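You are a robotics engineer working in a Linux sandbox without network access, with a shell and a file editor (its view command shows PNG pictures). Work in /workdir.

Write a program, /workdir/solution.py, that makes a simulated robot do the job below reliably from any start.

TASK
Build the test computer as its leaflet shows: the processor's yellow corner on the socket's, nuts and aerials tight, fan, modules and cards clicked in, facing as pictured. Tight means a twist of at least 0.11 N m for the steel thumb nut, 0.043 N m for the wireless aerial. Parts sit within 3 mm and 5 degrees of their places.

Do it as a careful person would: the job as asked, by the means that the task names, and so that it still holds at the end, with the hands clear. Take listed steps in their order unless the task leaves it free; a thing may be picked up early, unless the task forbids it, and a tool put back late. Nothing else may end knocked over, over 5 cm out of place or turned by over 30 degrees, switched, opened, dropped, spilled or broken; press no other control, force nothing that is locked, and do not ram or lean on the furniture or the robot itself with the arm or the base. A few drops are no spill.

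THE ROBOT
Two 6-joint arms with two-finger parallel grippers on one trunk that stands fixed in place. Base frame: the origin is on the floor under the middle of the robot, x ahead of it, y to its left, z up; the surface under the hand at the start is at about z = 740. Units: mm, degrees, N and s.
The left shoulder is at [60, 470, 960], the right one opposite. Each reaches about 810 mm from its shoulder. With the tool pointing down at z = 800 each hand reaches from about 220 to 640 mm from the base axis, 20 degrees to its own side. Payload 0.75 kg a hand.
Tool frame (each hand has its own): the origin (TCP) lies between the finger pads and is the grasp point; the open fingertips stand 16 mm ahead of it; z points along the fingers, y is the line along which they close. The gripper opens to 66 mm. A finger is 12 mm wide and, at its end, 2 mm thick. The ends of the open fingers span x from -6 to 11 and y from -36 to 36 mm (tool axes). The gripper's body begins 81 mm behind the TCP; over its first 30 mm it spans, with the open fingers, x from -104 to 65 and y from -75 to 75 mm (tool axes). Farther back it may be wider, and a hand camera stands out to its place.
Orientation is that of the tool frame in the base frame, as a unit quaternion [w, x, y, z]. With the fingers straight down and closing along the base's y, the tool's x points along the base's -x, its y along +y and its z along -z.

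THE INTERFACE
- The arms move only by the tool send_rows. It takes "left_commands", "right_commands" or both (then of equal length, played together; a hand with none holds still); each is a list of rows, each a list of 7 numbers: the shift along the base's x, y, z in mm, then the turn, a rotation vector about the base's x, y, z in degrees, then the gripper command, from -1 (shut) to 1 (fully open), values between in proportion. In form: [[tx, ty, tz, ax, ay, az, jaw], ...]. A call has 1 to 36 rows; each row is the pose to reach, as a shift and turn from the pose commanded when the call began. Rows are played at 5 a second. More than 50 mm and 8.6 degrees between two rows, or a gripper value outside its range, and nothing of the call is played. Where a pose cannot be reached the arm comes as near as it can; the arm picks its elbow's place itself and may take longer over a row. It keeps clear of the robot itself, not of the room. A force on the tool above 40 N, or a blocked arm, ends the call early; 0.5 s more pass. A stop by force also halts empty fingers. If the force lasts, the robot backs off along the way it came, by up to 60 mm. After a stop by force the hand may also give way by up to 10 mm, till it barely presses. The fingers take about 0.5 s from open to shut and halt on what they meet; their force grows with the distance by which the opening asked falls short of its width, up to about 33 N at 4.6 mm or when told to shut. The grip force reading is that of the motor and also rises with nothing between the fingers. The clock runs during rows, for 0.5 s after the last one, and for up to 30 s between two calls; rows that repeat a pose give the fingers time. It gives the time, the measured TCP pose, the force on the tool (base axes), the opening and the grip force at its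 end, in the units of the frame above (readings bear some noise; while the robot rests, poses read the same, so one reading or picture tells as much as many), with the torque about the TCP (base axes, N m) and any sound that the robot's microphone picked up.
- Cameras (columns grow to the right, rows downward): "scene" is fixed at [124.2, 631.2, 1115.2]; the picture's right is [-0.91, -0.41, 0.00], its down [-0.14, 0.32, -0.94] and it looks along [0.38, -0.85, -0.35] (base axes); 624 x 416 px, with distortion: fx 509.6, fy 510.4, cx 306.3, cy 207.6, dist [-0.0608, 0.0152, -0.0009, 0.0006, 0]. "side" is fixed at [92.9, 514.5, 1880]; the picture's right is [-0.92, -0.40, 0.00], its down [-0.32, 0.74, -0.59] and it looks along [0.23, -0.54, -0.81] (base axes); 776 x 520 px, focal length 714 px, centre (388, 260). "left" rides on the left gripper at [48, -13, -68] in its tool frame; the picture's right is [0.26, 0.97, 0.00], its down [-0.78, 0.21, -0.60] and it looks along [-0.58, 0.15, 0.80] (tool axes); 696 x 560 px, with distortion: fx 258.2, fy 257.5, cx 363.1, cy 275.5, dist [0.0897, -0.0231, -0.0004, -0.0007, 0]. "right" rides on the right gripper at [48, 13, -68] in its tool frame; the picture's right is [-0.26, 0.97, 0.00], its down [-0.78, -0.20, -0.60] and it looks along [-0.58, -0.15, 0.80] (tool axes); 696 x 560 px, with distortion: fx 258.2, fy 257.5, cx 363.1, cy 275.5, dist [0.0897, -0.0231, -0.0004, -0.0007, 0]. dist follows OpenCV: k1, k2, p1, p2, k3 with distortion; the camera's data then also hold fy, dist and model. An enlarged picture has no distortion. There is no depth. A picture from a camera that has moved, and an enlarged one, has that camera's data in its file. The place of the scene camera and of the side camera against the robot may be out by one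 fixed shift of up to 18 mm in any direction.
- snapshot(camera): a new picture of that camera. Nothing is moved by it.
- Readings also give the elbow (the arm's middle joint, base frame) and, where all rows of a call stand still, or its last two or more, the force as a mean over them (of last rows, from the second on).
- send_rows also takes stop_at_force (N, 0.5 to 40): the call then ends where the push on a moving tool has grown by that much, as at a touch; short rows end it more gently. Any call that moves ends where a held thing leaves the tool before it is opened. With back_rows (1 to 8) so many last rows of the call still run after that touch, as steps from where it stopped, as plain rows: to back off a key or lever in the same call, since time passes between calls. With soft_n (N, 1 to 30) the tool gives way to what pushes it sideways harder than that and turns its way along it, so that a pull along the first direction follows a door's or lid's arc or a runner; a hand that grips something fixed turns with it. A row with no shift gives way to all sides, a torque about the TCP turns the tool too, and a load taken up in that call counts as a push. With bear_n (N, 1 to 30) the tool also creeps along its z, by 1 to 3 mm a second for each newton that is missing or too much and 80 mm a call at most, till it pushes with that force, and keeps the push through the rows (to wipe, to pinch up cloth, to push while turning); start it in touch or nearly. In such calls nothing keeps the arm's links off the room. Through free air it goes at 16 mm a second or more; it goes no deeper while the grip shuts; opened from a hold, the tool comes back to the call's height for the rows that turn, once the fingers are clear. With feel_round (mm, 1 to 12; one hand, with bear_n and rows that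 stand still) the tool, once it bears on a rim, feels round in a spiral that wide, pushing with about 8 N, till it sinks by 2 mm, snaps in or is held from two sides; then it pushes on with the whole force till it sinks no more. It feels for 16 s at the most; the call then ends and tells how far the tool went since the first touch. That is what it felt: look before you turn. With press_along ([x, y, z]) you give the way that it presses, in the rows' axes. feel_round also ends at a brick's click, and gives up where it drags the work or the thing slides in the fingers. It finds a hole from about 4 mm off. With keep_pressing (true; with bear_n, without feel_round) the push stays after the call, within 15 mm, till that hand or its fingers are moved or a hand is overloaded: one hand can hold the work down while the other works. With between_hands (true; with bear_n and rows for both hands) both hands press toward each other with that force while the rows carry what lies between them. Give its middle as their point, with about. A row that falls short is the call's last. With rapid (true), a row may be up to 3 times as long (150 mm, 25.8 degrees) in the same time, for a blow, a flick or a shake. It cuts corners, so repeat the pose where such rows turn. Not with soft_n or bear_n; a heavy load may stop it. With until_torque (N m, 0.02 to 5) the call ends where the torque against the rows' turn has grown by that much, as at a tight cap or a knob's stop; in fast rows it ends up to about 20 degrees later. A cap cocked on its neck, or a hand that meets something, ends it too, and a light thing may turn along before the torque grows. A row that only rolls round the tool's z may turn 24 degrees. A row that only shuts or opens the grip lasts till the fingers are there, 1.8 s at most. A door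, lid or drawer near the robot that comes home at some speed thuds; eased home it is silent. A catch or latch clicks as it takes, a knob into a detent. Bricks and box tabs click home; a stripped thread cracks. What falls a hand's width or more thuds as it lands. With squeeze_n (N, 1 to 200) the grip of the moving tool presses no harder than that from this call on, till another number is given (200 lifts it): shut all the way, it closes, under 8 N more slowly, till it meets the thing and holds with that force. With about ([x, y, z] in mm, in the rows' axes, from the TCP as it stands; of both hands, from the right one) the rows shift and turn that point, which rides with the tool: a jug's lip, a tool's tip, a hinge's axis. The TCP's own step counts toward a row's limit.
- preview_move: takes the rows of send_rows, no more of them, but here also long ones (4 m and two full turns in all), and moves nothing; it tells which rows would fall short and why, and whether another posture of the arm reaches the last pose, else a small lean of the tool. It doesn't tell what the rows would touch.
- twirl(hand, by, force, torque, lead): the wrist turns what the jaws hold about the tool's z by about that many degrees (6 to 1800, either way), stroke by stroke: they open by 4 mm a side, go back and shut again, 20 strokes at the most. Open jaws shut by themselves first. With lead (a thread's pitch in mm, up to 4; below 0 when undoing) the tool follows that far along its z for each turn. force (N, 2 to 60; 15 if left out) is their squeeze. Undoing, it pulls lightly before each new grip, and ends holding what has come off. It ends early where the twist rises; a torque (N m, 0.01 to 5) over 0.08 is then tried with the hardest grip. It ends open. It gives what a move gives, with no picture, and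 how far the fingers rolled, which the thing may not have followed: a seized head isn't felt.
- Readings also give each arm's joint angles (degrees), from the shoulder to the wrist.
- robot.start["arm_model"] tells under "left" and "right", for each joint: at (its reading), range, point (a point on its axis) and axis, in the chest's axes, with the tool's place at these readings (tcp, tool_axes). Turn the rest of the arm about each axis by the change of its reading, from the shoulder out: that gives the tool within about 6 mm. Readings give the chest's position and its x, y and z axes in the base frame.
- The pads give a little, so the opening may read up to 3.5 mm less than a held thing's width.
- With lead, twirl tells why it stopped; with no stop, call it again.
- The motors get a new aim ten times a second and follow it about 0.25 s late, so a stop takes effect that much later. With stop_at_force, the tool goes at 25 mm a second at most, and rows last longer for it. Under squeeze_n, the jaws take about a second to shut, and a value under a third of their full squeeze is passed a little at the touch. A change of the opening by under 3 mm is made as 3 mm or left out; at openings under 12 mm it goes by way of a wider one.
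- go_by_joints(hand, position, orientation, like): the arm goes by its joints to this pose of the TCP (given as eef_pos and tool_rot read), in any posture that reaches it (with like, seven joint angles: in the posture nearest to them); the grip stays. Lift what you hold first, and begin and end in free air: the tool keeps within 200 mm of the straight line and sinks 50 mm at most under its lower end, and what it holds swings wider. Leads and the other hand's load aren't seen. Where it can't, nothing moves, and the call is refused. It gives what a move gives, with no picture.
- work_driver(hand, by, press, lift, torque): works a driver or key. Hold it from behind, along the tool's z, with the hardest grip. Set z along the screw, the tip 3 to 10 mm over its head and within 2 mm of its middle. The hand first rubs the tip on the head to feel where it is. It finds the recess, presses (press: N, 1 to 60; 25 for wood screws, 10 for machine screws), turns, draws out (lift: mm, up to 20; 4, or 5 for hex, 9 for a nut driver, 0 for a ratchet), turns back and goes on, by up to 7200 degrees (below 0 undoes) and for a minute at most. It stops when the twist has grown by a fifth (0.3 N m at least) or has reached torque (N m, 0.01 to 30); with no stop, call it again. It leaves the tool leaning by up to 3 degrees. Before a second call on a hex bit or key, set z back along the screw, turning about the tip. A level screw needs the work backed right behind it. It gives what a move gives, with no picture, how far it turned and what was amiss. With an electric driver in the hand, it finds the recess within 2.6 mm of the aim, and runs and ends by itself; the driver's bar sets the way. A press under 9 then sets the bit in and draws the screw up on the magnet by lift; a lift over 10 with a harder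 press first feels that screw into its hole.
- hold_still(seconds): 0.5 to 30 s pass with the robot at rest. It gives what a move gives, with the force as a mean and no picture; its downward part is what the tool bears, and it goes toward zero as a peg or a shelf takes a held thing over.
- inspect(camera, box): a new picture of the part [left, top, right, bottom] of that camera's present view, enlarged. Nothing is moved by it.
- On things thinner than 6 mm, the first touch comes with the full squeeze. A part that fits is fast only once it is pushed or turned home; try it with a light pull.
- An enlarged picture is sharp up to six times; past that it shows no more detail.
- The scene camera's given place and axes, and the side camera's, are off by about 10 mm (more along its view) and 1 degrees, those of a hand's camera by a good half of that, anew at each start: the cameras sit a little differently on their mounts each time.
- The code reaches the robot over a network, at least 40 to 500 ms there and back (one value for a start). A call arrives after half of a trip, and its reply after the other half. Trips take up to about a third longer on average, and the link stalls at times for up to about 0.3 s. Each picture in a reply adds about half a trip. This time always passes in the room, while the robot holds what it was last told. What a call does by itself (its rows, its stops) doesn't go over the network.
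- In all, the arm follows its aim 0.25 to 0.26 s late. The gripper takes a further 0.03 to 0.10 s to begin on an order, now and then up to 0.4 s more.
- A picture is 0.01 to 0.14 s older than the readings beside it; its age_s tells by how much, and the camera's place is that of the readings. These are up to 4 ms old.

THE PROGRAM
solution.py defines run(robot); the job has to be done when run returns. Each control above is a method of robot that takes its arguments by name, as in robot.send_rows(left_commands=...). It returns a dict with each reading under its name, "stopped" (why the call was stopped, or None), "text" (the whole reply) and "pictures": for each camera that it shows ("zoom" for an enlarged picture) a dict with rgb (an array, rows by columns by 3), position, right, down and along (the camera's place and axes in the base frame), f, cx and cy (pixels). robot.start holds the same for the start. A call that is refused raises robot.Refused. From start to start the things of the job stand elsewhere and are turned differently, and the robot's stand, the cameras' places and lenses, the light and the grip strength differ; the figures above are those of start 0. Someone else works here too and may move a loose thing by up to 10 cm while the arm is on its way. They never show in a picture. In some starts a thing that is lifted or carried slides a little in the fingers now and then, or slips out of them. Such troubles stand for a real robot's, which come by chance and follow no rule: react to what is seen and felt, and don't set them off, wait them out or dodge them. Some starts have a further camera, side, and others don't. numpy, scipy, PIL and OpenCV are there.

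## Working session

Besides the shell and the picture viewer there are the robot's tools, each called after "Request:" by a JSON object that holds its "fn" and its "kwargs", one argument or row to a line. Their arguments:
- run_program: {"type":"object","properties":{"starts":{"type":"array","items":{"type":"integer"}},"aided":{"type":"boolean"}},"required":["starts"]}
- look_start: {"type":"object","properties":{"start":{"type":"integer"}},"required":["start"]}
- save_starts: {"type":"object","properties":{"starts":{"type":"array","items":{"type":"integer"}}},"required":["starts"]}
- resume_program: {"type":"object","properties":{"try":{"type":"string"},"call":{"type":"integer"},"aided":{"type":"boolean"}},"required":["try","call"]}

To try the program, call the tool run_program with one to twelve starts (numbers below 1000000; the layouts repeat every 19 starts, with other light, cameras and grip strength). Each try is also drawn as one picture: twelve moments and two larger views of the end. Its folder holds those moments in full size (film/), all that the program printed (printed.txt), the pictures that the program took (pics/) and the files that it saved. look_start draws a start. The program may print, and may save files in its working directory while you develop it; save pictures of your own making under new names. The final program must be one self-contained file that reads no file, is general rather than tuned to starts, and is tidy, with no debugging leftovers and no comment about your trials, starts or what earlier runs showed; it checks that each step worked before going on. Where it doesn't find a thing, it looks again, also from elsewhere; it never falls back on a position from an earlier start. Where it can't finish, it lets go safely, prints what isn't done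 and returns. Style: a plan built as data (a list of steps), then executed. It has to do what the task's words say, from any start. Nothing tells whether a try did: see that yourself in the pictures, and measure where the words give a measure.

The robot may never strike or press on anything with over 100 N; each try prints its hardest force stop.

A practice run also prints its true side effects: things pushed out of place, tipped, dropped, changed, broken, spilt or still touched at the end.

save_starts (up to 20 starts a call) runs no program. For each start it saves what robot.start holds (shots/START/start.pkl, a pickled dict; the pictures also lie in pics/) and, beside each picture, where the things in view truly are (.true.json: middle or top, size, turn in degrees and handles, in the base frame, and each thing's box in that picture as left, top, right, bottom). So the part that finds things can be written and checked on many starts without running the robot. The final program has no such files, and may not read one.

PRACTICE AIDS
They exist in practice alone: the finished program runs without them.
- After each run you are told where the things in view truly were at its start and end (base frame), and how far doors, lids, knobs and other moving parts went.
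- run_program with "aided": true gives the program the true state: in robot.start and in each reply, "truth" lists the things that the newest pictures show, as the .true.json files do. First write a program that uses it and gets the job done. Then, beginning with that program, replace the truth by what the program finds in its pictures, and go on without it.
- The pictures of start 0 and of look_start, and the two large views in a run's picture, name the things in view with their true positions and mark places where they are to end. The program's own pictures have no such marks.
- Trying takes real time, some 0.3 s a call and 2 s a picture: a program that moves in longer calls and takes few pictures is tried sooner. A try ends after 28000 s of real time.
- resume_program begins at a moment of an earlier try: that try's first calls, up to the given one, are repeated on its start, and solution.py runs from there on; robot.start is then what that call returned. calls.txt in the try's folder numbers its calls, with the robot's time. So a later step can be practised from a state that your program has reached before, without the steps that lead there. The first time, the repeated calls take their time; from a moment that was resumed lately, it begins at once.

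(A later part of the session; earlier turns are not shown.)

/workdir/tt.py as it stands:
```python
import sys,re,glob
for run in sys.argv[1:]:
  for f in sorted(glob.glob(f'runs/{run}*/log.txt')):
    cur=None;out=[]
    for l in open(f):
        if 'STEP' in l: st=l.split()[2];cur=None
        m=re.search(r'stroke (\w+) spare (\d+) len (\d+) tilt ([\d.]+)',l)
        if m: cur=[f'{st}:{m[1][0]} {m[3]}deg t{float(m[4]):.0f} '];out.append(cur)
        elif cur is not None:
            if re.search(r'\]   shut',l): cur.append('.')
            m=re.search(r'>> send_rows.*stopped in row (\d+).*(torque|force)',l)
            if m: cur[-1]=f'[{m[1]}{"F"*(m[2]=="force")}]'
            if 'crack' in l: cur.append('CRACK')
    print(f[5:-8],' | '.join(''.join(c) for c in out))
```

```bash
cd /workdir; ./py tt.py 052 047 | cut -c1-400; grep -n "STEP\|!!\|stroke [lr]" runs/052_start70/log.txt | head -60
```

```text
052_start61 2:l 282deg t10 ........[15][3] | 3:l 108deg t30 ......................[4][7][7].[4][3] | 11:r 282deg t10 ...[17][3] | 12:r 288deg t10 ...[15][3]
052_start70 2:r 120deg t20 ....................[11][3] | 3:r 30deg t40 ...............................................................................................................[3]........................[3]........................[3].[2].. | 3:r 24deg t40 ..........................................................................................................................................
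047_start31 2:l 288deg t0 ........[7][3] | 3:l 90deg t30 ........................[10][2] | 11:r 126deg t30 .........[2][4] | 12:r 288deg t10 ...[15][4]
047_start32 2:r 120deg t20 ...................[16][3] | 3:r 42deg t40 ........................................................[3][3] | 11:r 168deg t10 ......[22][2] | 12:r 288deg t10 ....[6][5]
047_start33 2:r 174deg t10 .............[3][3] | 3:r 84deg t40 ..........................[6][4] | 11:r 288deg t0 ...[14][3] | 12:r 288deg t10 ...[16][3]
047_start35 2:l 288deg t0 ........[17][4] | 3:l 96deg t30 ........................[4][6][7][3] | 11:r 114deg t20 ..........[3][2] | 12:r 288deg t10 ...[18][4]
047_start36 2:l 288deg t0 ........[14][8][3] | 3:l 108deg t30 .....................[8][5] | 11:r 288deg t10 ...[16][2] | 12:r 288deg t10 ...[20][3]
047_start37 2:l 288deg t10 ........[10][5] | 3:l 288deg t0 .......[21][3] | 11:r 126deg t20 .........[3][3] | 12:r 288deg t10 ...[14][3]
6:[81] STEP 0 processor into its socket sim 224s
12:!! processor into its socket: the right hand did not get hold of the processor
44:[213] STEP 1 heat sink onto the studs sim 506s
67:[281] STEP 2 near thumb nut tight sim 664s
88:[359]   stroke right spare 14 len 120 tilt 20.0 [ 0.03 -0.13 24.59] 0.1s
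151:[592] STEP 3 far thumb nut tight sim 1344s
195:[769]   stroke right spare 14 len 30 tilt 40.0 [-3.8  -4.22 30.21] 0.2s
661:!! far thumb nut tight: the thumb nut does not get tight
662:[2758]   stroke right spare 14 len 24 tilt 40.0 [-3.8  -4.22 30.21] 0.1s
1242:!! far thumb nut tight: the thumb nut does not get tight
1243:!! far thumb nut tight: there is no room to turn the thumb nut
1244:!! far thumb nut tight: there is no room to turn the thumb nut
1245:!! far thumb nut tight: there is no room to turn the thumb nut
1246:!! far thumb nut tight: there is no room to turn the thumb nut
1247:!! far thumb nut tight: there is no room to turn the thumb nut
1248:!! far thumb nut tight: there is no room to turn the thumb nut
1249:!! far thumb nut tight: there is no room to turn the thumb nut
1250:!! far thumb nut tight: there is no room to turn the thumb nut
1251:!! far thumb nut tight: there is no room to turn the thumb nut
1252:!! far thumb nut tight: there is no room to turn the thumb nut
1253:[5185] STEP 4 fan clicked onto the heat sink sim 9185s
1276:!! fan clicked onto the heat sink: the fan has shifted in the right hand
1303:[5322] STEP 5 left memory stick clicked in sim 9439s
1330:[5396] STEP 6 right memory stick clicked in sim 9610s
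1349:[5441] STEP 7 orange module clicked in sim 9701s
1369:[5485] STEP 8 yellow module clicked in sim 9788s
1431:[5644] STEP 9 graphics card clicked in sim 10073s
1454:[5695] STEP 10 sound card clicked in sim 10185s
1473:[5741] STEP 11 far aerial tight sim 10273s
1494:[5820]   stroke right spare 14 len 150 tilt 20.0 [-0.04  0.21 35.65] 0.1s
1521:[5889] STEP 12 near aerial tight sim 10640s
1535:[5930]   stroke right spare 14 len 288 tilt 10.0 [-4.58 -2.04 34.26] 0.1s
```

```bash
cd /workdir; sed -n '195,215p;500,560p;640,665p' runs/052_start70/log.txt | cut -c1-220; cat src/j_arm.py
```

```text
[769]   stroke right spare 14 len 30 tilt 40.0 [-3.8  -4.22 30.21] 0.2s
[777]   land 4 calls [-0.33 -0.29 -0.52  0.    0.3  -0.02]
[778]   shut right gap 14.9 force 32.7
[779]   stroke end F [-9.9 -8.8  0.9] T [0.19 0.04 0.05] gap 14.9 [-0.5  -0.45 -2.6   0.21 -0.08 -0.04]
[786]   land 4 calls [-0.02 -0.41 -0.6   0.16 -0.1  -0.02]
[787]   shut right gap 14.0 force 33.3
[788]   stroke end F [-6.  -7.  -0.5] T [ 0.19 -0.03  0.03] gap 14.0 [-0.31 -0.25 -0.63  0.36 -0.02 -0.01]
[792]   shut right gap 14.9 force 32.8
[793]   stroke end F [-8.  -6.4 -0.1] T [ 0.12 -0.01  0.05] gap 14.9 [-0.38  0.   -0.53  0.45 -0.11  0.4 ]
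[808]   land 12 calls [-1.03 -0.39  0.29 -0.21  0.25 -0.05]
[809]   shut right gap 13.8 force 33.2
[810]   stroke end F [-12.5  -9.2   3.7] T [-0.06  0.11  0.  ] gap 13.8 [-0.54 -0.32  0.43  0.03  0.25  0.2 ]
[814]   shut right gap 14.9 force 32.5
[815]   stroke end F [-10.   -7.6   1.4] T [ 0.14 -0.1   0.03] gap 14.9 [ 0.29  0.09 -1.41  0.19  0.16  0.26]
[834]   land 16 calls [-0.78  1.15 -0.88  0.1  -0.17 -0.05]
[835]   shut right gap 14.0 force 33.1
[836]   stroke end F [-12.  -10.9   3. ] T [ 0.17 -0.03  0.03] gap 14.0 [ 0.78  0.09 -1.01  0.32  0.05 -0.15]
[843]   land 4 calls [-0.9  -0.8  -0.22 -0.25  0.32 -0.09]
[844]   shut right gap 14.9 force 32.9
[845]   stroke end F [-8.2 -7.9  2.1] T [ 0.18 -0.01  0.03] gap 14.9 [-0.35 -0.25  1.16  0.25 -0.09 -0.18]
[849]   shut right gap 13.8 force 32.4
[2103]   shut right gap 14.9 force 33.0
[2104]   stroke end F [-9.  -8.4  2.2] T [ 0.11 -0.1   0.08] gap 14.0 [ 1.34  0.07  1.45  0.12 -0.18  0.11]
[2108]   shut right gap 14.9 force 32.5
[2109]   stroke end F [-12.1 -10.4   5. ] T [ 0.07 -0.06  0.06] gap 14.0 [ 1.79  0.37  2.47  0.26 -0.33  0.07]
[2120]   land 8 calls [-1.2   1.89 -3.42 -0.07  0.39  0.18]
[2121]   shut right gap 14.9 force 32.4
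[2122]    >> send_rows stopped in row 3 (right hand): the torque grew by the amount asked; the commanded pose is now the measured one
[2123]   stopped the right arm was stopped in row 3 (right hand): the torque grew by the amount asked; the commanded pose is now the measured one
[2123]   stroke end F [8.6 5.4 1. ] T [-0.05  0.22  0.09] gap 14.9 [ 0.85 -1.96 -3.81 -0.03  0.12 20.63]
[2138]   land 12 calls [-0.04  1.17 -1.14  0.04  0.02  0.04]
[2139]   shut right gap 14.9 force 32.9
[2140]   stroke end F [-9.1 -9.1  1. ] T [ 0.18 -0.13  0.12] gap 14.0 [-0.5  -0.58 -2.61 -0.07 -0.07  0.16]
[2155]   land 12 calls [ 0.61  1.61  5.22  0.23 -0.03 -0.04]
[2156]   shut right gap 14.9 force 32.8
[2157]   stroke end F [-8.3 -7.4  4.9] T [ 0.14 -0.04  0.07] gap 14.0 [ 2.8   0.26  5.54  0.35 -0.72  0.14]
[2180]   land 20 calls [-0.78  0.75  2.99  0.22  0.01  0.09]
[2181]   shut right gap 14.9 force 32.9
[2182]   stroke end F [-7.4 -6.5  2.8] T [ 0.13 -0.09  0.1 ] gap 14.0 [ 1.4   0.43  2.97  0.32 -0.32  0.38]
[2189]   land 4 calls [-0.24  0.58  1.48 -0.05 -0.14 -0.02]
[2190]   shut right gap 14.9 force 33.5
[2191]   stroke end F [-7.2 -6.8  3.5] T [ 0.09 -0.06  0.12] gap 14.0 [ 1.13  0.36  2.68  0.12 -0.43  0.09]
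[2206]   land 12 calls [-0.31 -0.27 -1.61 -0.09 -0.18  0.01]
[2207]   shut right gap 14.9 force 33.1
[2208]   stroke end F [-8.2 -7.1  0.4] T [ 0.16 -0.01  0.11] gap 14.0 [-0.07 -0.86 -1.64 -0.11  0.14  0.19]
[2212]   shut right gap 14.9 force 32.7
[2213]   stroke end F [-10.5 -10.3   3.8] T [ 0.09 -0.06  0.01] gap 14.0 [ 1.03  0.42  1.96  0.07 -0.09  0.29]
[2217]   shut right gap 14.9 force 33.1
[2218]   stroke end F [-10.4  -9.6   3.4] T [ 0.09 -0.05  0.07] gap 14.0 [ 0.89 -0.01  1.33  0.03 -0.1   0.28]
[2225]   land 4 calls [ 0.61  0.35 -1.51  0.01 -0.3  -0.07]
[2226]   shut right gap 14.9 force 32.9
[2227]   stroke end F [-10.3  -9.    2.4] T [ 0.16 -0.1   0.11] gap 14.0 [-0.65 -1.31 -1.85  0.05 -0.04  0.25]
[2238]   land 8 calls [-0.27  0.79 -2.14  0.22 -0.18 -0.14]
[2239]   shut right gap 14.9 force 32.9
[2240]   stroke end F [-9.7 -8.6  1. ] T [0.16 0.05 0.06] gap 14.0 [-1.49 -0.88 -3.03 -0.   -0.12  0.13]
[2244]   shut right gap 14.9 force 33.2
[2245]   stroke end F [-10.8 -10.7   1.9] T [ 0.11 -0.02  0.04] gap 14.0 [-1.02 -0.58 -1.3  -0.11  0.21  0.23]
[2260]   land 12 calls [-0.56  0.7   1.83 -0.   -0.05  0.31]
[2261]   shut right gap 14.9 force 32.8
[2262]   stroke end F [-9.5 -7.6  2. ] T [ 0.11 -0.04  0.06] gap 14.0 [ 0.14 -1.29  1.81  0.29 -0.12  0.33]
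[2266]   shut right gap 14.9 force 32.6
[2267]   stroke end F [-8.2 -7.5  3.4] T [ 0.13 -0.02  0.04] gap 14.0 [ 0.33  0.07  2.44  0.25 -0.27  0.32]
[2278]   land 8 calls [-0.27 -0.19  0.28 -0.14 -0.08  0.  ]
[2279]   shut right gap 14.9 force 33.0
[2280]   stroke end F [-9.9 -9.4  1.8] T [ 0.16 -0.01  0.06] gap 14.0 [-0.12 -1.51 -2.03 -0.02 -0.06  0.1 ]
[2284]   shut right gap 14.9 force 33.1
[2285]   stroke end F [-7.6 -6.8  1.4] T [0.04 0.02 0.07] gap 14.0 [ 0.34 -1.15 -0.92 -0.15  0.02  0.04]
[2289]   shut right gap 14.9 force 33.2
[2290]   stroke end F [-10.   -9.2   2.2] T [ 0.11 -0.07  0.11] gap 14.0 [ 0.82 -0.07  0.02  0.31 -0.24  0.27]
[2305]   land 12 calls [-0.11  0.33 -2.52 -0.13 -0.27  0.01]
[2306]   shut right gap 14.9 force 32.7
[2307]   stroke end F [-10.   -8.7   1.2] T [0.17 0.05 0.1 ] gap 14.0 [-0.62 -0.65 -3.03  0.06  0.03 -0.1 ]
[2318]   land 8 calls [ 0.25  0.22  5.75  0.4  -0.31  0.17]
[2319]   shut right gap 14.9 force 32.9
[2320]   stroke end F [-8.  -7.2  5.2] T [ 0.15 -0.09  0.05] gap 14.0 [ 1.39  0.62  5.58  0.58 -0.75  0.15]
[2335]   land 12 calls [-0.19  0.43  1.04  0.12 -0.12  0.11]
[2336]   shut right gap 14.9 force 33.2
[2337]   stroke end F [-10.4  -8.6   1.7] T [ 0.13 -0.11  0.08] gap 14.0 [ 1.11 -0.81  1.16  0.16 -0.17  0.02]
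[2348]   land 8 calls [-0.22  1.4   0.69  0.14  0.38 -0.11]
[2349]   shut right gap 14.9 force 33.2
[2350]   stroke end F [-9.5 -8.1  2.3] T [ 0.18 -0.01  0.06] gap 14.0 [-0.31  0.09  0.75 -0.05 -0.18  0.09]
[2354]   shut right gap 14.9 force 32.9
[2695]   shut right gap 14.6 force 33.3
[2696]   stroke end F [-8.4 -7.8  2. ] T [ 0.11 -0.05  0.02] gap 14.0 [ 0.28 -0.06  1.28  0.51 -0.08  0.06]
[2700]   shut right gap 14.6 force 32.6
[2701]   stroke end F [-9.6 -8.8  3.1] T [ 0.13 -0.05  0.01] gap 14.0 [ 0.2  -0.24  2.63  0.57  0.04 -0.08]
[2705]   shut right gap 14.6 force 32.9
[2706]    >> send_rows stopped in row 3 (right hand): the torque grew by the amount asked; the commanded pose is now the measured one
[2707]   stopped the right arm was stopped in row 3 (right hand): the torque grew by the amount asked; the commanded pose is now the measured one
[2707]   stroke end F [-6.5 -4.1  0.6] T [ 0.19 -0.19 -0.02] gap 14.9 [ 0.54 -2.9  -3.34 -0.17  0.29 19.89]
[2711]   shut right gap 14.9 force 33.2
[2712]   stroke end F [-8.8 -7.4  2.6] T [ 0.13 -0.07  0.06] gap 14.0 [ 0.45 -0.27  2.26  0.31 -0.2   0.32]
[2723]   land 8 calls [-0.42  1.15 -1.    0.2   0.02 -0.3 ]
[2724]   shut right gap 14.9 force 32.7
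[2725]    >> send_rows stopped in row 2 (right hand): the torque grew by the amount asked; the commanded pose is now the measured one
[2726]   stopped the right arm was stopped in row 2 (right hand): the torque grew by the amount asked; the commanded pose is now the measured one
[2726]   stroke end F [3.2 2.8 0. ] T [-0.02 -0.13 -0.02] gap 14.9 [ 0.99 -3.22 -3.23 -0.11  0.14 21.61]
[2741]   land 12 calls [ 0.59  0.45  4.76 -0.05 -0.25  0.14]
[2742]   shut right gap 14.9 force 33.5
[2743]   stroke end F [-9.3 -7.5  2.7] T [ 0.13 -0.01  0.05] gap 14.0 [ 0.97  0.03  4.63  0.53 -0.39  0.05]
[2754]   land 8 calls [ 0.28  0.07  0.69  0.07 -0.23  0.03]
[2755]   shut right gap 14.9 force 33.1
[2756]   stroke end F [-7.3 -6.4  1. ] T [0.1  0.02 0.02] gap 14.0 [ 1.3  -0.62  1.09  0.16 -0.14 -0.02]
!! far thumb nut tight: the thumb nut does not get tight
[2758]   stroke right spare 14 len 24 tilt 40.0 [-3.8  -4.22 30.21] 0.1s
[2769]   land 8 calls [-0.63  1.04  0.29  0.13  0.39 -0.21]
[2770]   shut right gap 14.9 force 32.8
[2771]   stroke end F [-3.7 -3.3  0.4] T [0.06 0.04 0.  ] gap 14.3 [0.43 0.22 0.46 0.35 0.01 0.28]
from i_search import *


# ---------------------------------------------------------------- the arms

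OFFSET, HAND = 59.55, 199.74        # the upper arm's crank, and the way from the wrist to the tool
LIMITS = np.array([(-120, 120), (-70, 68.5), (23, 158), (-165, 165), (14, 121), (-165, 165)], float)
STIFFNESS = np.radians([60, 290, 220, 10, 37, 10])     # N m per degree

# How large an arm's errors may be: its base's pose, its joints' zeros, their give under load, and the tool's pose.
CALIBRATION_SPREAD = np.r_[[60] * 3, 1, 1, 20, [2] * 6, [0.2] * 3, [0.7] * 3, [0.15] * 3]


def chain(sign, joints):
    """The tool's pose in the robot's base frame, with a point on each joint's axis and those axes."""
    rotation, place = np.eye(3), np.array([60, -470 * sign, 960.0])
    points, axes = [], []
    for index, link in enumerate(((0, 0, 0), (OFFSET, 0, 300), (0, 0, 300), (0, 0, 0), (0, 0, 0), (0, 0, HAND))):
        axis = np.array((0, 1.0, 0) if index in (1, 2, 4) else (0, 0, sign))
        points.append(place)
        axes.append(rotation @ axis)
        rotation = rotation @ turn(axis * joints[index])
        place = place + rotation @ link
    return pose(place, rotation), np.array(points), np.array(axes)


def unchain(sign, frames):
    """Joint angles for one or many tool poses in the robot's base frame; not a number where out of reach."""
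    wrist = frames[..., :3, 3] - HAND * frames[..., :3, 2] - [60, -470 * sign, 960]
    upper, span = np.hypot(OFFSET, 300), norm(wrist, axis=-1)
    span = np.where((span < upper + 300) & (span > 10), span, np.nan)
    swing, bend = np.arctan2(wrist[..., 1], wrist[..., 0]), np.arctan2(OFFSET, 300)
    shoulder = np.arccos(wrist[..., 2] / span) - np.arccos((upper ** 2 + span ** 2 - 9e4) / (2 * upper * span)) - bend
    elbow = np.pi - np.arccos((upper ** 2 + 9e4 - span ** 2) / (600 * upper)) + bend
    cos, sin, pitch = np.cos(swing)[..., None], np.sin(swing)[..., None], (shoulder + elbow)[..., None]
    ahead, y = cos * frames[..., 0, :3] + sin * frames[..., 1, :3], cos * frames[..., 1, :3] - sin * frames[..., 0, :3]
    x = np.cos(pitch) * ahead - np.sin(pitch) * frames[..., 2, :3]
    z = np.sin(pitch) * ahead + np.cos(pitch) * frames[..., 2, :3]
    return np.degrees(np.stack([sign * swing, shoulder, elbow, sign * np.arctan2(y[..., 2], x[..., 2]),
                                np.arccos(np.clip(z[..., 2], -1, 1)), sign * np.arctan2(z[..., 1], -z[..., 0])], -1))


def torques(points, axes, place, force):
    """The joint torques (N m) that a force at a place makes."""
    return (np.cross(place - points, force) * axes).sum(1) / 1000


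def weight_torques(sign, joints):
    """The torques that the arm's own weight makes."""
    tool, points, axes = chain(sign, joints)
    links = ((7.85, (points[1] + points[2]) / 2, 2), (8.83, (points[2] + points[3]) / 2, 3),
             (8.83, points[3] + 100 * tool[:3, 2], 6))
    return sum(torques(points, axes, place, (0, 0, -weight)) * (np.arange(6) < count) for weight, place, count in links)


class Arm:
    """One arm: what it reads, what it was told, and how its readings relate to the world."""

    def __init__(self, side, reply):
        self.side, self.sign = side, 1 if side == "right" else -1
        s = self.sign
        self.mount = pose((48, 13 * s, -68), square(np.array(
            [(-0.2578 * s, 0.9662, 0), (-0.7749, -0.2066 * s, -0.5974), (-0.5772, -0.1542 * s, 0.8019)]).T))
        self.mount = nudged(self.mount, np.array([-0.4, -0.42 * s, 0.15, -0.01 * s, 0.045, -0.1 * s]))
        self.eye, self.mat = self.mount, None
        self.rough_base, self.errors, self.sightings = pose((0, 0, -TABLE)), np.zeros(21), []
        self.local = np.eye(4)      # what the last picture showed to be amiss just here
        self.held, self.in_hand, self.grip, self.width, self.jaw = None, None, None, 0.0, OPEN
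        self.hold_failed = self.askew = False
        self.rest = np.array([5, -32, 118, 0, 85, 5.0])
        self.note(reply)
        self.start_afresh()

    def start_afresh(self):
        """Takes the pose that is read for the one that was asked."""
        self.aim, self.lean, self.trim = self.read, np.zeros(6), np.zeros(6)
        self.command = chain(self.sign, self.read + self.lag(self.read, self.lean))[0]

    def note(self, reply):
        w, x, y, z = reply[self.side + "_tool_rot"]
        frame = pose(reply[self.side + "_eef_pos"], Rotation.from_quat([x, y, z, w]).as_matrix())
        self.read = unchain(self.sign, frame)
        self.gap = reply[self.side + "_finger_gap"]

    @property
    def base(self):
        return self.local @ nudged(self.rough_base, self.errors[:6])

    @property
    def shoulder(self):
        return carry(self.base, [60, -470 * self.sign, 960])

    def bend(self, read):
        """By how much the joints truly differ from their readings."""
        load = weight_torques(self.sign, read)
        return self.errors[6:12] + np.insert(self.errors[12:15], [0, 2, 3], 0) * load

    def tool_at(self, read):
        return self.base @ chain(self.sign, read + self.bend(read))[0] @ nudged(np.eye(4), self.errors[15:])

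    @property
    def tool(self):
        return self.tool_at(self.read)

    def true_joints(self, frames):
        return unchain(self.sign, inverse(self.base) @ frames @ inverse(nudged(np.eye(4), self.errors[15:])))

    def margin(self, frames):
        """How many degrees the joints stay within their limits at one or many poses."""
        joints, errors = self.true_joints(frames), self.errors[6:12]
        low, high = LIMITS[:, 0] + np.maximum(errors, 0), LIMITS[:, 1] + np.minimum(errors, 0)
        return np.nan_to_num(np.minimum(joints - low, high - joints).min(-1), nan=-99)

    def read_for(self, frame):
        joints = self.true_joints(frame)
        return joints - self.bend(joints - self.errors[6:12]) if np.isfinite(joints).all() else joints

    def lag(self, read, lean):
        """How far the command has to lead each joint, against its sag and its friction on the side it leans to."""
        load = weight_torques(self.sign, read)
        friction = np.array([0.13, 0.1 * abs(load[1]), 0.3, 0.04, 0.08, 0.04])
        return load * [0, -0.142, -0.105, -0.5, -0.37, 0] + lean * friction

    def correction(self, miss):
        """The change of the joints that makes up for a small miss, sparing those that have much friction."""
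        tool, points, axes = chain(self.sign, self.read)
        slopes = np.c_[np.radians(np.cross(axes, tool[:3, 3] - points)), axes].T
        back = self.base[:3, :3].T
        weight = slopes.T @ trust(0.2, 0.4)
        return np.linalg.solve(weight @ slopes + np.diag(np.array([0.2, 0.4, 0.2, 1, 1, 1]) ** -2.0),
                               weight @ np.r_[back @ miss[:3], back @ miss[3:]])

    def learn(self, read, apparent, information):
        """Fits the arm's errors to all sightings of the mainboard, given where it has just seemed to lie."""
        tool = inverse(apparent) @ self.tool_at(read)
        scatter = np.linalg.inv(information) + scatter_about(tool[:3, 3], 0.35, 0.06)
        self.sightings.append((read, tool, np.linalg.inv(scatter)))
        for _ in range(3 if len(self.sightings) < 4 else 1):
            belief = np.diag(CALIBRATION_SPREAD ** -2.0)
            pull = -belief @ self.errors
            for joints, seen, weight in self.sightings[:12] + self.sightings[12:][-30:]:
                slopes, miss = self._slopes(joints), offset(np.eye(4), self.tool_at(joints) @ inverse(seen))
                weight = weight / (1 + (len(self.sightings) > 3) * miss @ weight @ miss / 60)
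                belief += slopes.T @ weight @ slopes
                pull -= slopes.T @ weight @ miss
            self.errors = self.errors + np.linalg.solve(belief, pull)

    def rebase(self, change):
        """Carries what is known of the arm over into a new frame of the world."""
        self.rough_base = nudged(change @ nudged(self.rough_base, self.errors[:6]), -self.errors[:6])
        self.sightings = [(read, change @ tool, weight) for read, tool, weight in self.sightings]

    def _slopes(self, read):
        """How the tool moves, as a shift and turn about the world's origin, with each of the errors."""
        base, load = self.base, weight_torques(self.sign, read)
        tool, points, axes = chain(self.sign, read + self.bend(read))
        tool, axes = base @ tool, axes @ base[:3, :3].T

        def turning(places, directions):
            return np.c_[np.radians(np.cross(places, directions)), directions]
        joints = turning(carry(base, points), axes)
        return np.vstack([np.eye(3, 6), turning(base[:3, 3], np.eye(3)), joints, (joints * load[:, None])[[1, 2, 4]],
                          np.c_[tool[:3, :3].T, np.zeros((3, 3))], turning(tool[:3, 3], tool[:3, :3].T)]).T

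    def link_balls(self, read):
        """Balls along the upper arm and the forearm."""
        points = carry(self.base, chain(self.sign, read + self.errors[6:12])[1])
        return np.c_[np.vstack([np.linspace(points[1], points[2], 6), np.linspace(points[2], points[3], 7)[1:]]),
                     np.full(12, 45)]
```

```bash
cd /workdir; cat src/k_cell.py
```

```text
from j_arm import *


# ---------------------------------------------------------------- moving among the things

class Setback(Exception):
    """A step did not go as planned; the message says how."""


class Stopped(Setback):
    """The robot has ended a move early."""


class NoWay(Setback):
    """An arm cannot get to a pose through free air."""


class NoRoom(Setback):
    """No hand can get at a part."""


# What may end an attempt: a setback, or a computation that has nothing to work on.
TROUBLES = (Setback, ValueError, ArithmeticError, LookupError, cv2.error)


class Thing:
    """Something on the table, with its pose where that is known."""

    def __init__(self, name, shape, frame=None, kind=None, veil=0.0, fitted=False):
        self.name, self.shape, self.frame, self.kind, self.veil = name, shape, frame, kind, veil
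        self.holder, self.fitted = None, fitted     # a thing that is fitted moves with the mainboard
        self.turned = 0.0                           # how far it has been turned down its thread

    @property
    def middle(self):
        return carry(self.frame, self.shape.middle)


def ball_gap(balls, others):
    """The least distance from each set of balls to some other balls."""
    flat = balls.reshape(-1, 4)
    gaps = [(cdist(flat[first:first + 8000, :3], others[:, :3]) - others[:, 3]).min(1)
            for first in range(0, len(flat), 8000)]
    return (np.concatenate(gaps).reshape(balls.shape[:-1]) - balls[..., 3]).min(-1)


class Cell:
    """The robot and what it knows of the table."""

    def __init__(self, robot):
        self.robot = robot
        self.arms = [Arm(side, robot.start) for side in ("left", "right")]
        self.things, self.grips, self.heard, self.slides = [], {}, "", 0
        self.random, self.setbacks = np.random.default_rng(0), 0
        for arm in self.arms:
            self.anchor(arm)

    def other(self, arm):
        return self.arms[1 - self.arms.index(arm)]

    def whims(self, count):
        """Random worths that grow with a step's setbacks, so that a choice that has failed is not made for ever."""
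        return self.setbacks * self.random.random(count)

    def call(self, control, **arguments):
        """Uses one of the robot's controls, and takes note of the readings and sounds in its reply."""
        try:
            reply = getattr(self.robot, control)(**arguments)
        except self.robot.Refused as refusal:
            raise Setback(f"the robot has refused: {refusal}") from refusal
        for arm in self.arms:
            arm.note(reply)
            if arm.held and arm.held.holder is arm:
                arm.held.frame = arm.tool @ arm.in_hand
        self.heard += reply["text"]
        return reply

    def anchor(self, arm):
        """Commands the pose that holds an arm where it stands, as all later rows count from the commanded pose."""
        arm.start_afresh()
        x, y, z, w = Rotation.from_matrix(arm.command[:3, :3]).as_quat()
        with contextlib.suppress(Setback):
            self.call("go_by_joints", hand=arm.side, position=arm.command[:3, 3].tolist(), orientation=[w, x, y, z],
                      like=np.insert(arm.read, 2, 0).tolist())

    def room(self, balls, skip=()):
        """How far each ball is from the table and from the things that lie on it, up to 30 mm."""
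        flat = balls.reshape(-1, 4)
        room = np.minimum(flat[:, 2] - flat[:, 3], 30)
        for thing in self.things:
            if thing.frame is None or thing in skip or any(arm.held is thing for arm in self.arms):
                continue
            shape = thing.shape
            top = carry(thing.frame, shape.corners)[:, 2].max()
            near = np.nonzero(flat[:, 2] - flat[:, 3] - top < room)[0]
            local = carry(inverse(thing.frame), flat[near, :3])
            close = norm(local - np.clip(local, shape.low, shape.high), axis=1) - flat[near, 3] < room[near]
            near = near[close]
            room[near] = np.minimum(room[near], depth_in(shape.solids, local[close]) - flat[near, 3])
        return room.reshape(balls.shape[:-1])

    def load_balls(self, arm, gap=None):
        """Balls that fill a gripper and what it holds, in its tool frame."""
        balls = hand_balls(arm.sign, arm.gap if gap is None else gap)
        return np.vstack([balls, carry_balls(arm.in_hand, arm.held.shape.balls)]) if arm.held else balls

    def arm_balls(self, arm, with_load=True):
        balls = self.load_balls(arm) if with_load else hand_balls(arm.sign, arm.gap)
        return np.vstack([carry_balls(arm.tool, balls), arm.link_balls(arm.read)])

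    def send(self, arm, reads, gaps=None, loads=None, relax=False, **options):
        """Plays joint readings to be reached, one a row, with the jaws' openings and the joint torques to push with.

        With relax, the command ends in the middle of the joints' friction, where they do not creep.
        """
        poses = []
        for index, read in enumerate(reads):
            arm.lean = np.clip(arm.lean + (read - arm.aim) / 0.08, -1, 1)
            arm.trim = arm.trim * np.exp(-np.abs(read - arm.aim).max() / 25)
            arm.aim = read
            aim = read + arm.lag(read, arm.lean) + arm.trim + (0 if loads is None else loads[index] / STIFFNESS)
            poses.append(chain(arm.sign, aim)[0])
        if relax:
            arm.lean = arm.lean * 0.0
            poses.append(chain(arm.sign, arm.aim + arm.lag(arm.aim, arm.lean) + arm.trim)[0])
        gaps = [arm.jaw] * len(poses) if gaps is None else gaps
        rows, last = [], arm.command
        for frame, gap in zip(poses, gaps):
            distance, angle = apart(last, frame)
            rows += [(step, gap) for step in between(last, frame, int(max(distance / 48, angle / 8.3)) + 1)]
            last = frame
        while rows:
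            too_far = (index for index, (frame, _) in enumerate(rows[:36]) if apart(arm.command, frame)[1] > 160)
            count = next(too_far, 36)
            batch, rows = rows[:count], rows[count:]
            commands = [[*offset(arm.command, frame), float(np.clip(gap / 33 - 1, -1, 1))] for frame, gap in batch]
            reply = self.call("send_rows", **{arm.side + "_commands": commands}, **options)
            arm.command, arm.jaw = batch[-1]
            if reply["stopped"] or "out of reach" in reply["text"]:
                self.anchor(arm)
                raise Stopped(f"the {arm.side} arm was {reply['stopped'] or 'kept from its aim'}")
        return reply

    def line(self, arm, frame, pace=12, **options):
        """Moves the tool straight to a pose, by so many millimetres a row."""
        start = arm.tool_at(arm.aim)
        distance, angle = apart(start, frame)
        reads = [arm.read_for(step) for step in between(start, frame, int(max(distance, 4 * angle) / pace) + 1)]
        if not np.isfinite(reads).all():
            raise Setback(f"the {arm.side} arm does not reach")
        return self.send(arm, reads + reads[-1:] * 2, **options)

    def trim(self, arm, share=0.6):
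        """Corrects the commands to come by a share of how far the tool now is from its aim."""
        change = share * arm.correction(offset(arm.tool, arm.tool_at(arm.aim)))
        arm.lean = np.where(np.abs(change) > 0.15, np.sign(change), arm.lean)
        arm.trim = np.clip(arm.trim + change, -1.5, 1.5)

    def close_in(self, arm, frame, direction, stops=(9, 4), relax=False):
        """Comes to a pose along a direction, stopping short of it to make up for the arm's sag and friction."""
        direction = np.asarray(direction)
        if (frame[:3, 3] - arm.tool[:3, 3]) @ direction < stops[0] + 3:
            self.line(arm, shifted(frame, -(stops[0] + 6) * direction), 7)
        for short in stops:
            self.line(arm, shifted(frame, -short * direction), 7)
            self.trim(arm)
        return self.line(arm, frame, 5, relax=relax)

    def land(self, arm, frame, direction, stops, points, tolerance, relax=True):
        """Closes in on a pose till some points of the tool miss their places by little, sideways and along the way.

        Gives whether they came near; if not, something is in the way.
        """
        blocked = 0
        for attempt in range(5):
            self.close_in(arm, frame, direction, stops if attempt == 0 else stops[-2:], relax)
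            miss = carry(arm.tool, points) - carry(frame, points)
            along = miss @ direction
            miss = np.array([norm(miss - np.outer(along, direction), axis=1).max(), abs(along.mean())])
            blocked += miss.max() > 3
            if (miss < np.multiply(tolerance, 1 + 0.25 * attempt)).all() or blocked > 1:
                break
        return miss.max() < 3

    def leeway(self, arm, start, end, to_other):
        """How much room, up to 16 mm, a way leaves that is straight in the joints; less will do near its ends.

        With to_other, it may end close to the other hand.
        """
        count = int(np.abs((end - start) * [1, 1, 0.8, 0.4, 0.4, 0.3]).max() / 1.5) + 2
        reads = np.linspace(start, end, count)
        base, bend = arm.base, arm.bend((start + end) / 2)
        balls = carry_balls(np.array([base @ chain(arm.sign, read + bend)[0] for read in reads]), self.load_balls(arm))
        gone, left = (norm(balls[..., :3] - balls[index, :, :3], axis=-1) for index in (0, -1))
        room = self.room(balls)
        tight = room < np.minimum(room[0] + 0.25 * gone, np.maximum(room[-1], 0) + 0.25 * left) - 1.5
        leeway = room[tight].min(initial=16)
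        others = self.arm_balls(self.other(arm))
        others = others[others[:, 3] > 4]
        links = ball_gap(np.array([arm.link_balls(read) for read in reads[::3]]), others)
        if leeway < 4 or links.min() < min(12, links[0] - 3):
            return 0
        large = balls[0, :, 3] > 4
        room = ball_gap(balls[:, large, None], others)
        near_end = np.maximum(room[-1], 3) + 0.3 * left[:, large] if to_other else np.inf
        return leeway * (room > np.minimum(np.minimum(room[0] + 0.3 * gone[:, large], near_end) - 1.5, 24)).all()

    def raised(self, arm, read, height):
        """The posture that lifts the tool by a height, drawn toward the shoulder as far as its reach needs."""
        tool = arm.tool_at(read)
        inward = unit((arm.shoulder - tool[:3, 3]) * [1, 1, 0])
        for draw in (0, 20, 50, 100):
            frame = shifted(tool, draw * inward + [0, 0, height])
            if arm.margin(frame) > -4:
                return arm.read_for(frame)
        return read - np.array([0, 0.12, 0, 0, 0, 0]) * height

    def route(self, arm, goal, to_other=False):
        """Postures by which an arm gets to a posture without touching anything, and the room they leave; or None."""
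        if not np.isfinite(goal).all():
            return None
        known, heights = {}, sorted(itertools.product((0, 40, 90, 160), repeat=2), key=sum)

        def leeway(start, end):
            key = start.tobytes() + end.tobytes()
            if key not in known:
                known[key] = self.leeway(arm, start, end, to_other and end is goal)
            return known[key]
        ups, downs = ({height: [self.raised(arm, read, height)] * (height > 0) for height in (0, 40, 90, 160)}
                      for read in (arm.aim, goal))
        hubs = [[], [self.raised(arm, (arm.aim + goal) / 2, 200)]] + [[arm.rest]] * (not arm.held)
        for need, hub, (up, down) in itertools.product((16, 8, 4), hubs, heights):
            way = [arm.aim, *ups[up], *hub, *downs[down], goal]
            if all(leeway(start, end) >= need for start, end in zip(way, way[1:])):
                return way, [leeway(start, end) for start, end in zip(way, way[1:])]
        return None

    def go(self, arm, goal):
        """Takes an arm to a posture through free air, moving the other arm aside if need be."""
        other = self.other(arm)
        way = self.route(arm, goal, other.held is not None)
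        if way is None and not other.held:
            self.make_way(arm)
            way = self.route(arm, goal)
        if way is None and self.edge_away(arm):
            way = self.route(arm, goal, other.held is not None)
        self.follow(arm, way)

    def edge_away(self, arm):
        """Takes a hemmed-in hand a little way off, upward if it holds something; gives whether it has moved."""
        tool, others = arm.tool_at(arm.aim), self.arm_balls(self.other(arm))
        ways = np.vstack([unit(grid(*[(-1, 0, 1)] * 3)), -tool[:3, 2]])
        paths = np.array([[shifted(tool, length * way) for length in (0, 4, 8, 14, 22, 30, 40)] for way in ways])
        balls = carry_balls(paths, self.load_balls(arm))
        room = np.minimum(self.room(balls).min(-1), ball_gap(balls, others))
        good = (arm.margin(paths).min(1) > min(arm.margin(tool), 0) - 1) & (room.min(1) > room[0, 0] - 1.5)
        gain = np.where(good & ((ways[:, 2] > 0.5) | (not arm.held)), (room - room[0, 0]).sum(1), 0)
        if arm.held and room[0, 0] < 2:
            reads = list(np.linspace(arm.aim, self.raised(arm, arm.aim, 40), 9)[1:])
        elif gain.max() > 10:
            reads = [arm.read_for(frame) for frame in between(tool, paths[gain.argmax(), -1], 8)]
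        else:
            return False
        self.send(arm, reads, relax=True)
        return True

    def follow(self, arm, way):
        """Goes along a route, the slower the less room it leaves."""
        if way is None:
            raise NoWay(f"no free way for the {arm.side} arm")
        (postures, leeways), reads, arm.local = way, [], np.eye(4)
        for start, end, leeway in zip(postures, postures[1:], leeways):
            sweep = np.abs((end - start) * [10, 10, 8, 5, 5, 4.5]).max()
            count = int(sweep / (leeway * (1.6 if arm.held else 2.25))) + 2
            share = np.arange(1, count + 1) / count
            reads += list(start + np.outer(share - 0.09 * np.sin(2 * np.pi * share), end - start))
        self.send(arm, reads + reads[-1:] * 2, relax=True)
        if np.abs(arm.read - arm.aim).max() > 1.2:
            miss = apart(arm.tool, arm.tool_at(arm.aim))[0]
            self.anchor(arm)
            if miss > 25:
                raise Stopped(f"the {arm.side} arm has not got to its aim")
            self.send(arm, reads[-1:] * 3, relax=True)

    def make_way(self, arm):
        """Sends the other arm to its rest, if it holds nothing and can get there."""
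        other = self.other(arm)
        if not other.held and np.abs(other.read - other.rest).max() > 5:
            way = self.route(other, other.rest) or (self.edge_away(other) and self.route(other, other.rest))
            if way:
                self.follow(other, way)

    def travel(self, arm, frame):
        self.go(arm, arm.read_for(frame))

    def press(self, arm, frames, point, forces):
        """Goes through some poses while it pushes down, at a point of the world, with a force for each."""
        reads = [arm.read_for(frame) for frame in frames]
        if not np.isfinite(reads).all():
            raise Setback(f"the {arm.side} arm does not reach")
        _, points, axes = chain(arm.sign, reads[-1])
        load = torques(points, axes, carry(inverse(arm.base), point), -arm.base[2, :3])
        return self.send(arm, reads, loads=np.outer(np.broadcast_to(forces, len(reads)), load))

    def feel_in(self, arm, force):
        """Lets the robot feel for the hole under a held part and push it in with a force; takes the push off again."""
        self.call("send_rows", **{arm.side + "_commands": [[0.0] * 6 + [-1.0]] * 2}, bear_n=force, feel_round=3,
                  press_along=(-arm.base[2, :3]).tolist())
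        self.anchor(arm)
        self.anchor(self.other(arm))

    def jaws(self, arm, gap, **options):
        """Opens or shuts a gripper where it stands."""
        commands = [[0.0] * 6 + [float(np.clip(gap / 33 - 1, -1, 1))]] * 2
        arm.jaw = gap
        reply = self.call("send_rows", **{arm.side + "_commands": commands}, **options)
        if reply["stopped"]:
            self.anchor(arm)
        return reply

    # ------------------------------------------------------------ looking

    def view_of(self, arm, picture, points=None):
        """A hand camera's picture, placed in the world; the other arm is masked where it is ahead of some points."""
        camera = pose(picture["position"], square(np.stack([picture[axis] for axis in ("right", "down", "along")], 1)))
        read = unchain(arm.sign, camera @ inverse(arm.mount))
        view = View(picture, arm.tool_at(read) @ arm.eye)
        view.arm, view.read, view.picture, view.mat = arm, read, picture, arm.mat
        mask_fingers(view, arm.tool_at(read), arm.gap)
        other, depth = self.other(arm), np.inf if points is None else norm(points - view.camera[:3, 3], axis=1).max()
        balls = np.vstack([carry_balls(other.tool, BODY_BALLS), other.link_balls(other.read)])
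        for *middle, radius in carry_balls(inverse(view.camera), balls):
            if middle[2] > 0.5 * norm(middle) and norm(middle) - radius < depth:
                cv2.circle(view.free, view.pixels(np.array(middle)).astype(int).tolist(),
                           int(view.focal[0] * radius / middle[2]), 0, -1)
        mask_fingers(view, other.tool, other.gap, 1.5, depth)
        return view

    def look(self, arm, points=None, doubt=(1.5, 0.25)):
        """Takes a picture, and an enlarged one of some points; where the mainboard shows, it tells the arm's errors."""
        arm.local = np.eye(4)
        view = self.view_of(arm, self.robot.snapshot(camera=arm.side)["pictures"][arm.side], points)
        view.close = None if points is None else self.zoom(view, points)
        target = SPECKS.mean(0) if points is None else points.mean(0)
        views, least = [view] + [view.close] * bool(view.close), 7 if doubt[0] < 2 else 14
        apparent, count, information = board_by_specks(views, *doubt, int(20 + 60 * doubt[1]))
        specks = SPECKS[view.shows(view.project(SPECKS))]
        if count < 12 and points is not None and (norm(specks - target, axis=1) < 150).sum() > 15:
            views += filter(None, [self.zoom(view, specks[np.argsort(norm(specks - target, axis=1))[:40]])])
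            apparent, count, information = board_by_specks(views, *doubt, 40)
        if count < least and specks_in_sight(view.camera) > 40:
            (apparent, count, information), least = board_by_specks(views, doubt[0] + 6, doubt[1] + 0.7, 80), 13
        view.doubt = 0.7
        if count >= least:
            there = about(-target)[:3]
            view.doubt = min(np.sqrt(0.01 + np.trace(there @ np.linalg.solve(information, there.T)) / 3), 0.7)
            view.camera, change = inverse(apparent) @ view.camera, self.follow_board(apparent)
            if count >= 14:
                arm.learn(view.read, change @ apparent, information)
            arm.local = view.camera @ inverse(arm.tool_at(view.read) @ arm.eye)
        if view.close:
            view.close.camera, view.close.doubt = view.camera, view.doubt
        return view

    def looks(self, arms, points):
        """Pictures of some points by some hands, taken anew if they show that the mainboard has slid."""
        slides = self.slides
        views = [self.look(arm, points) for arm in arms if arm]
        return views if slides == self.slides else [self.look(arm, points) for arm in arms if arm]

    def follow_board(self, apparent):
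        """Where the mainboard has slid, moves the world's frame with it; gives that change of frame."""
        slide = offset(np.eye(4), apparent) * [1, 1, 0, 0, 0, 1]
        if norm(slide * [1, 1, 0, 0, 0, 2]) < 2 or not any(thing.fitted for thing in self.things):
            return np.eye(4)
        change, self.slides = inverse(nudged(np.eye(4), slide)), self.slides + 1
        for thing in self.things:
            if thing.frame is not None and not thing.fitted:
                thing.frame = change @ thing.frame
        for arm in self.arms:
            arm.rebase(change)
        return change

    def zoom(self, view, points, margin=8):
        """An enlarged picture of some points of a view that was just taken; None where that would show no more."""
        pixels = view.project(points)
        low, high = np.maximum(pixels.min(0) - margin, 0), np.minimum(pixels.max(0) + margin, view.size - 1)
        share = max(((high - low) / view.size).max(), 1 / 6)
        if (high <= low).any() or share > 0.6:
            return None
        half = share * (view.size - 1) / 2
        middle = np.clip((low + high) / 2, half, view.size - 1 - half)
        corners = np.r_[middle - half, middle + half].round().astype(int).tolist()
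        picture = self.robot.inspect(camera=view.arm.side, box=corners)["pictures"]["zoom"]
        scale = 0.5 if share < 0.3 else 0.75
        return self.view_of(view.arm, dict(
            picture, rgb=cv2.resize(picture["rgb"], None, fx=scale, fy=scale, interpolation=cv2.INTER_AREA),
            f=picture["f"] * scale, fy=picture.get("fy", picture["f"]) * scale,
            cx=(picture["cx"] + 0.5) * scale - 0.5, cy=(picture["cy"] + 0.5) * scale - 0.5), points)
```

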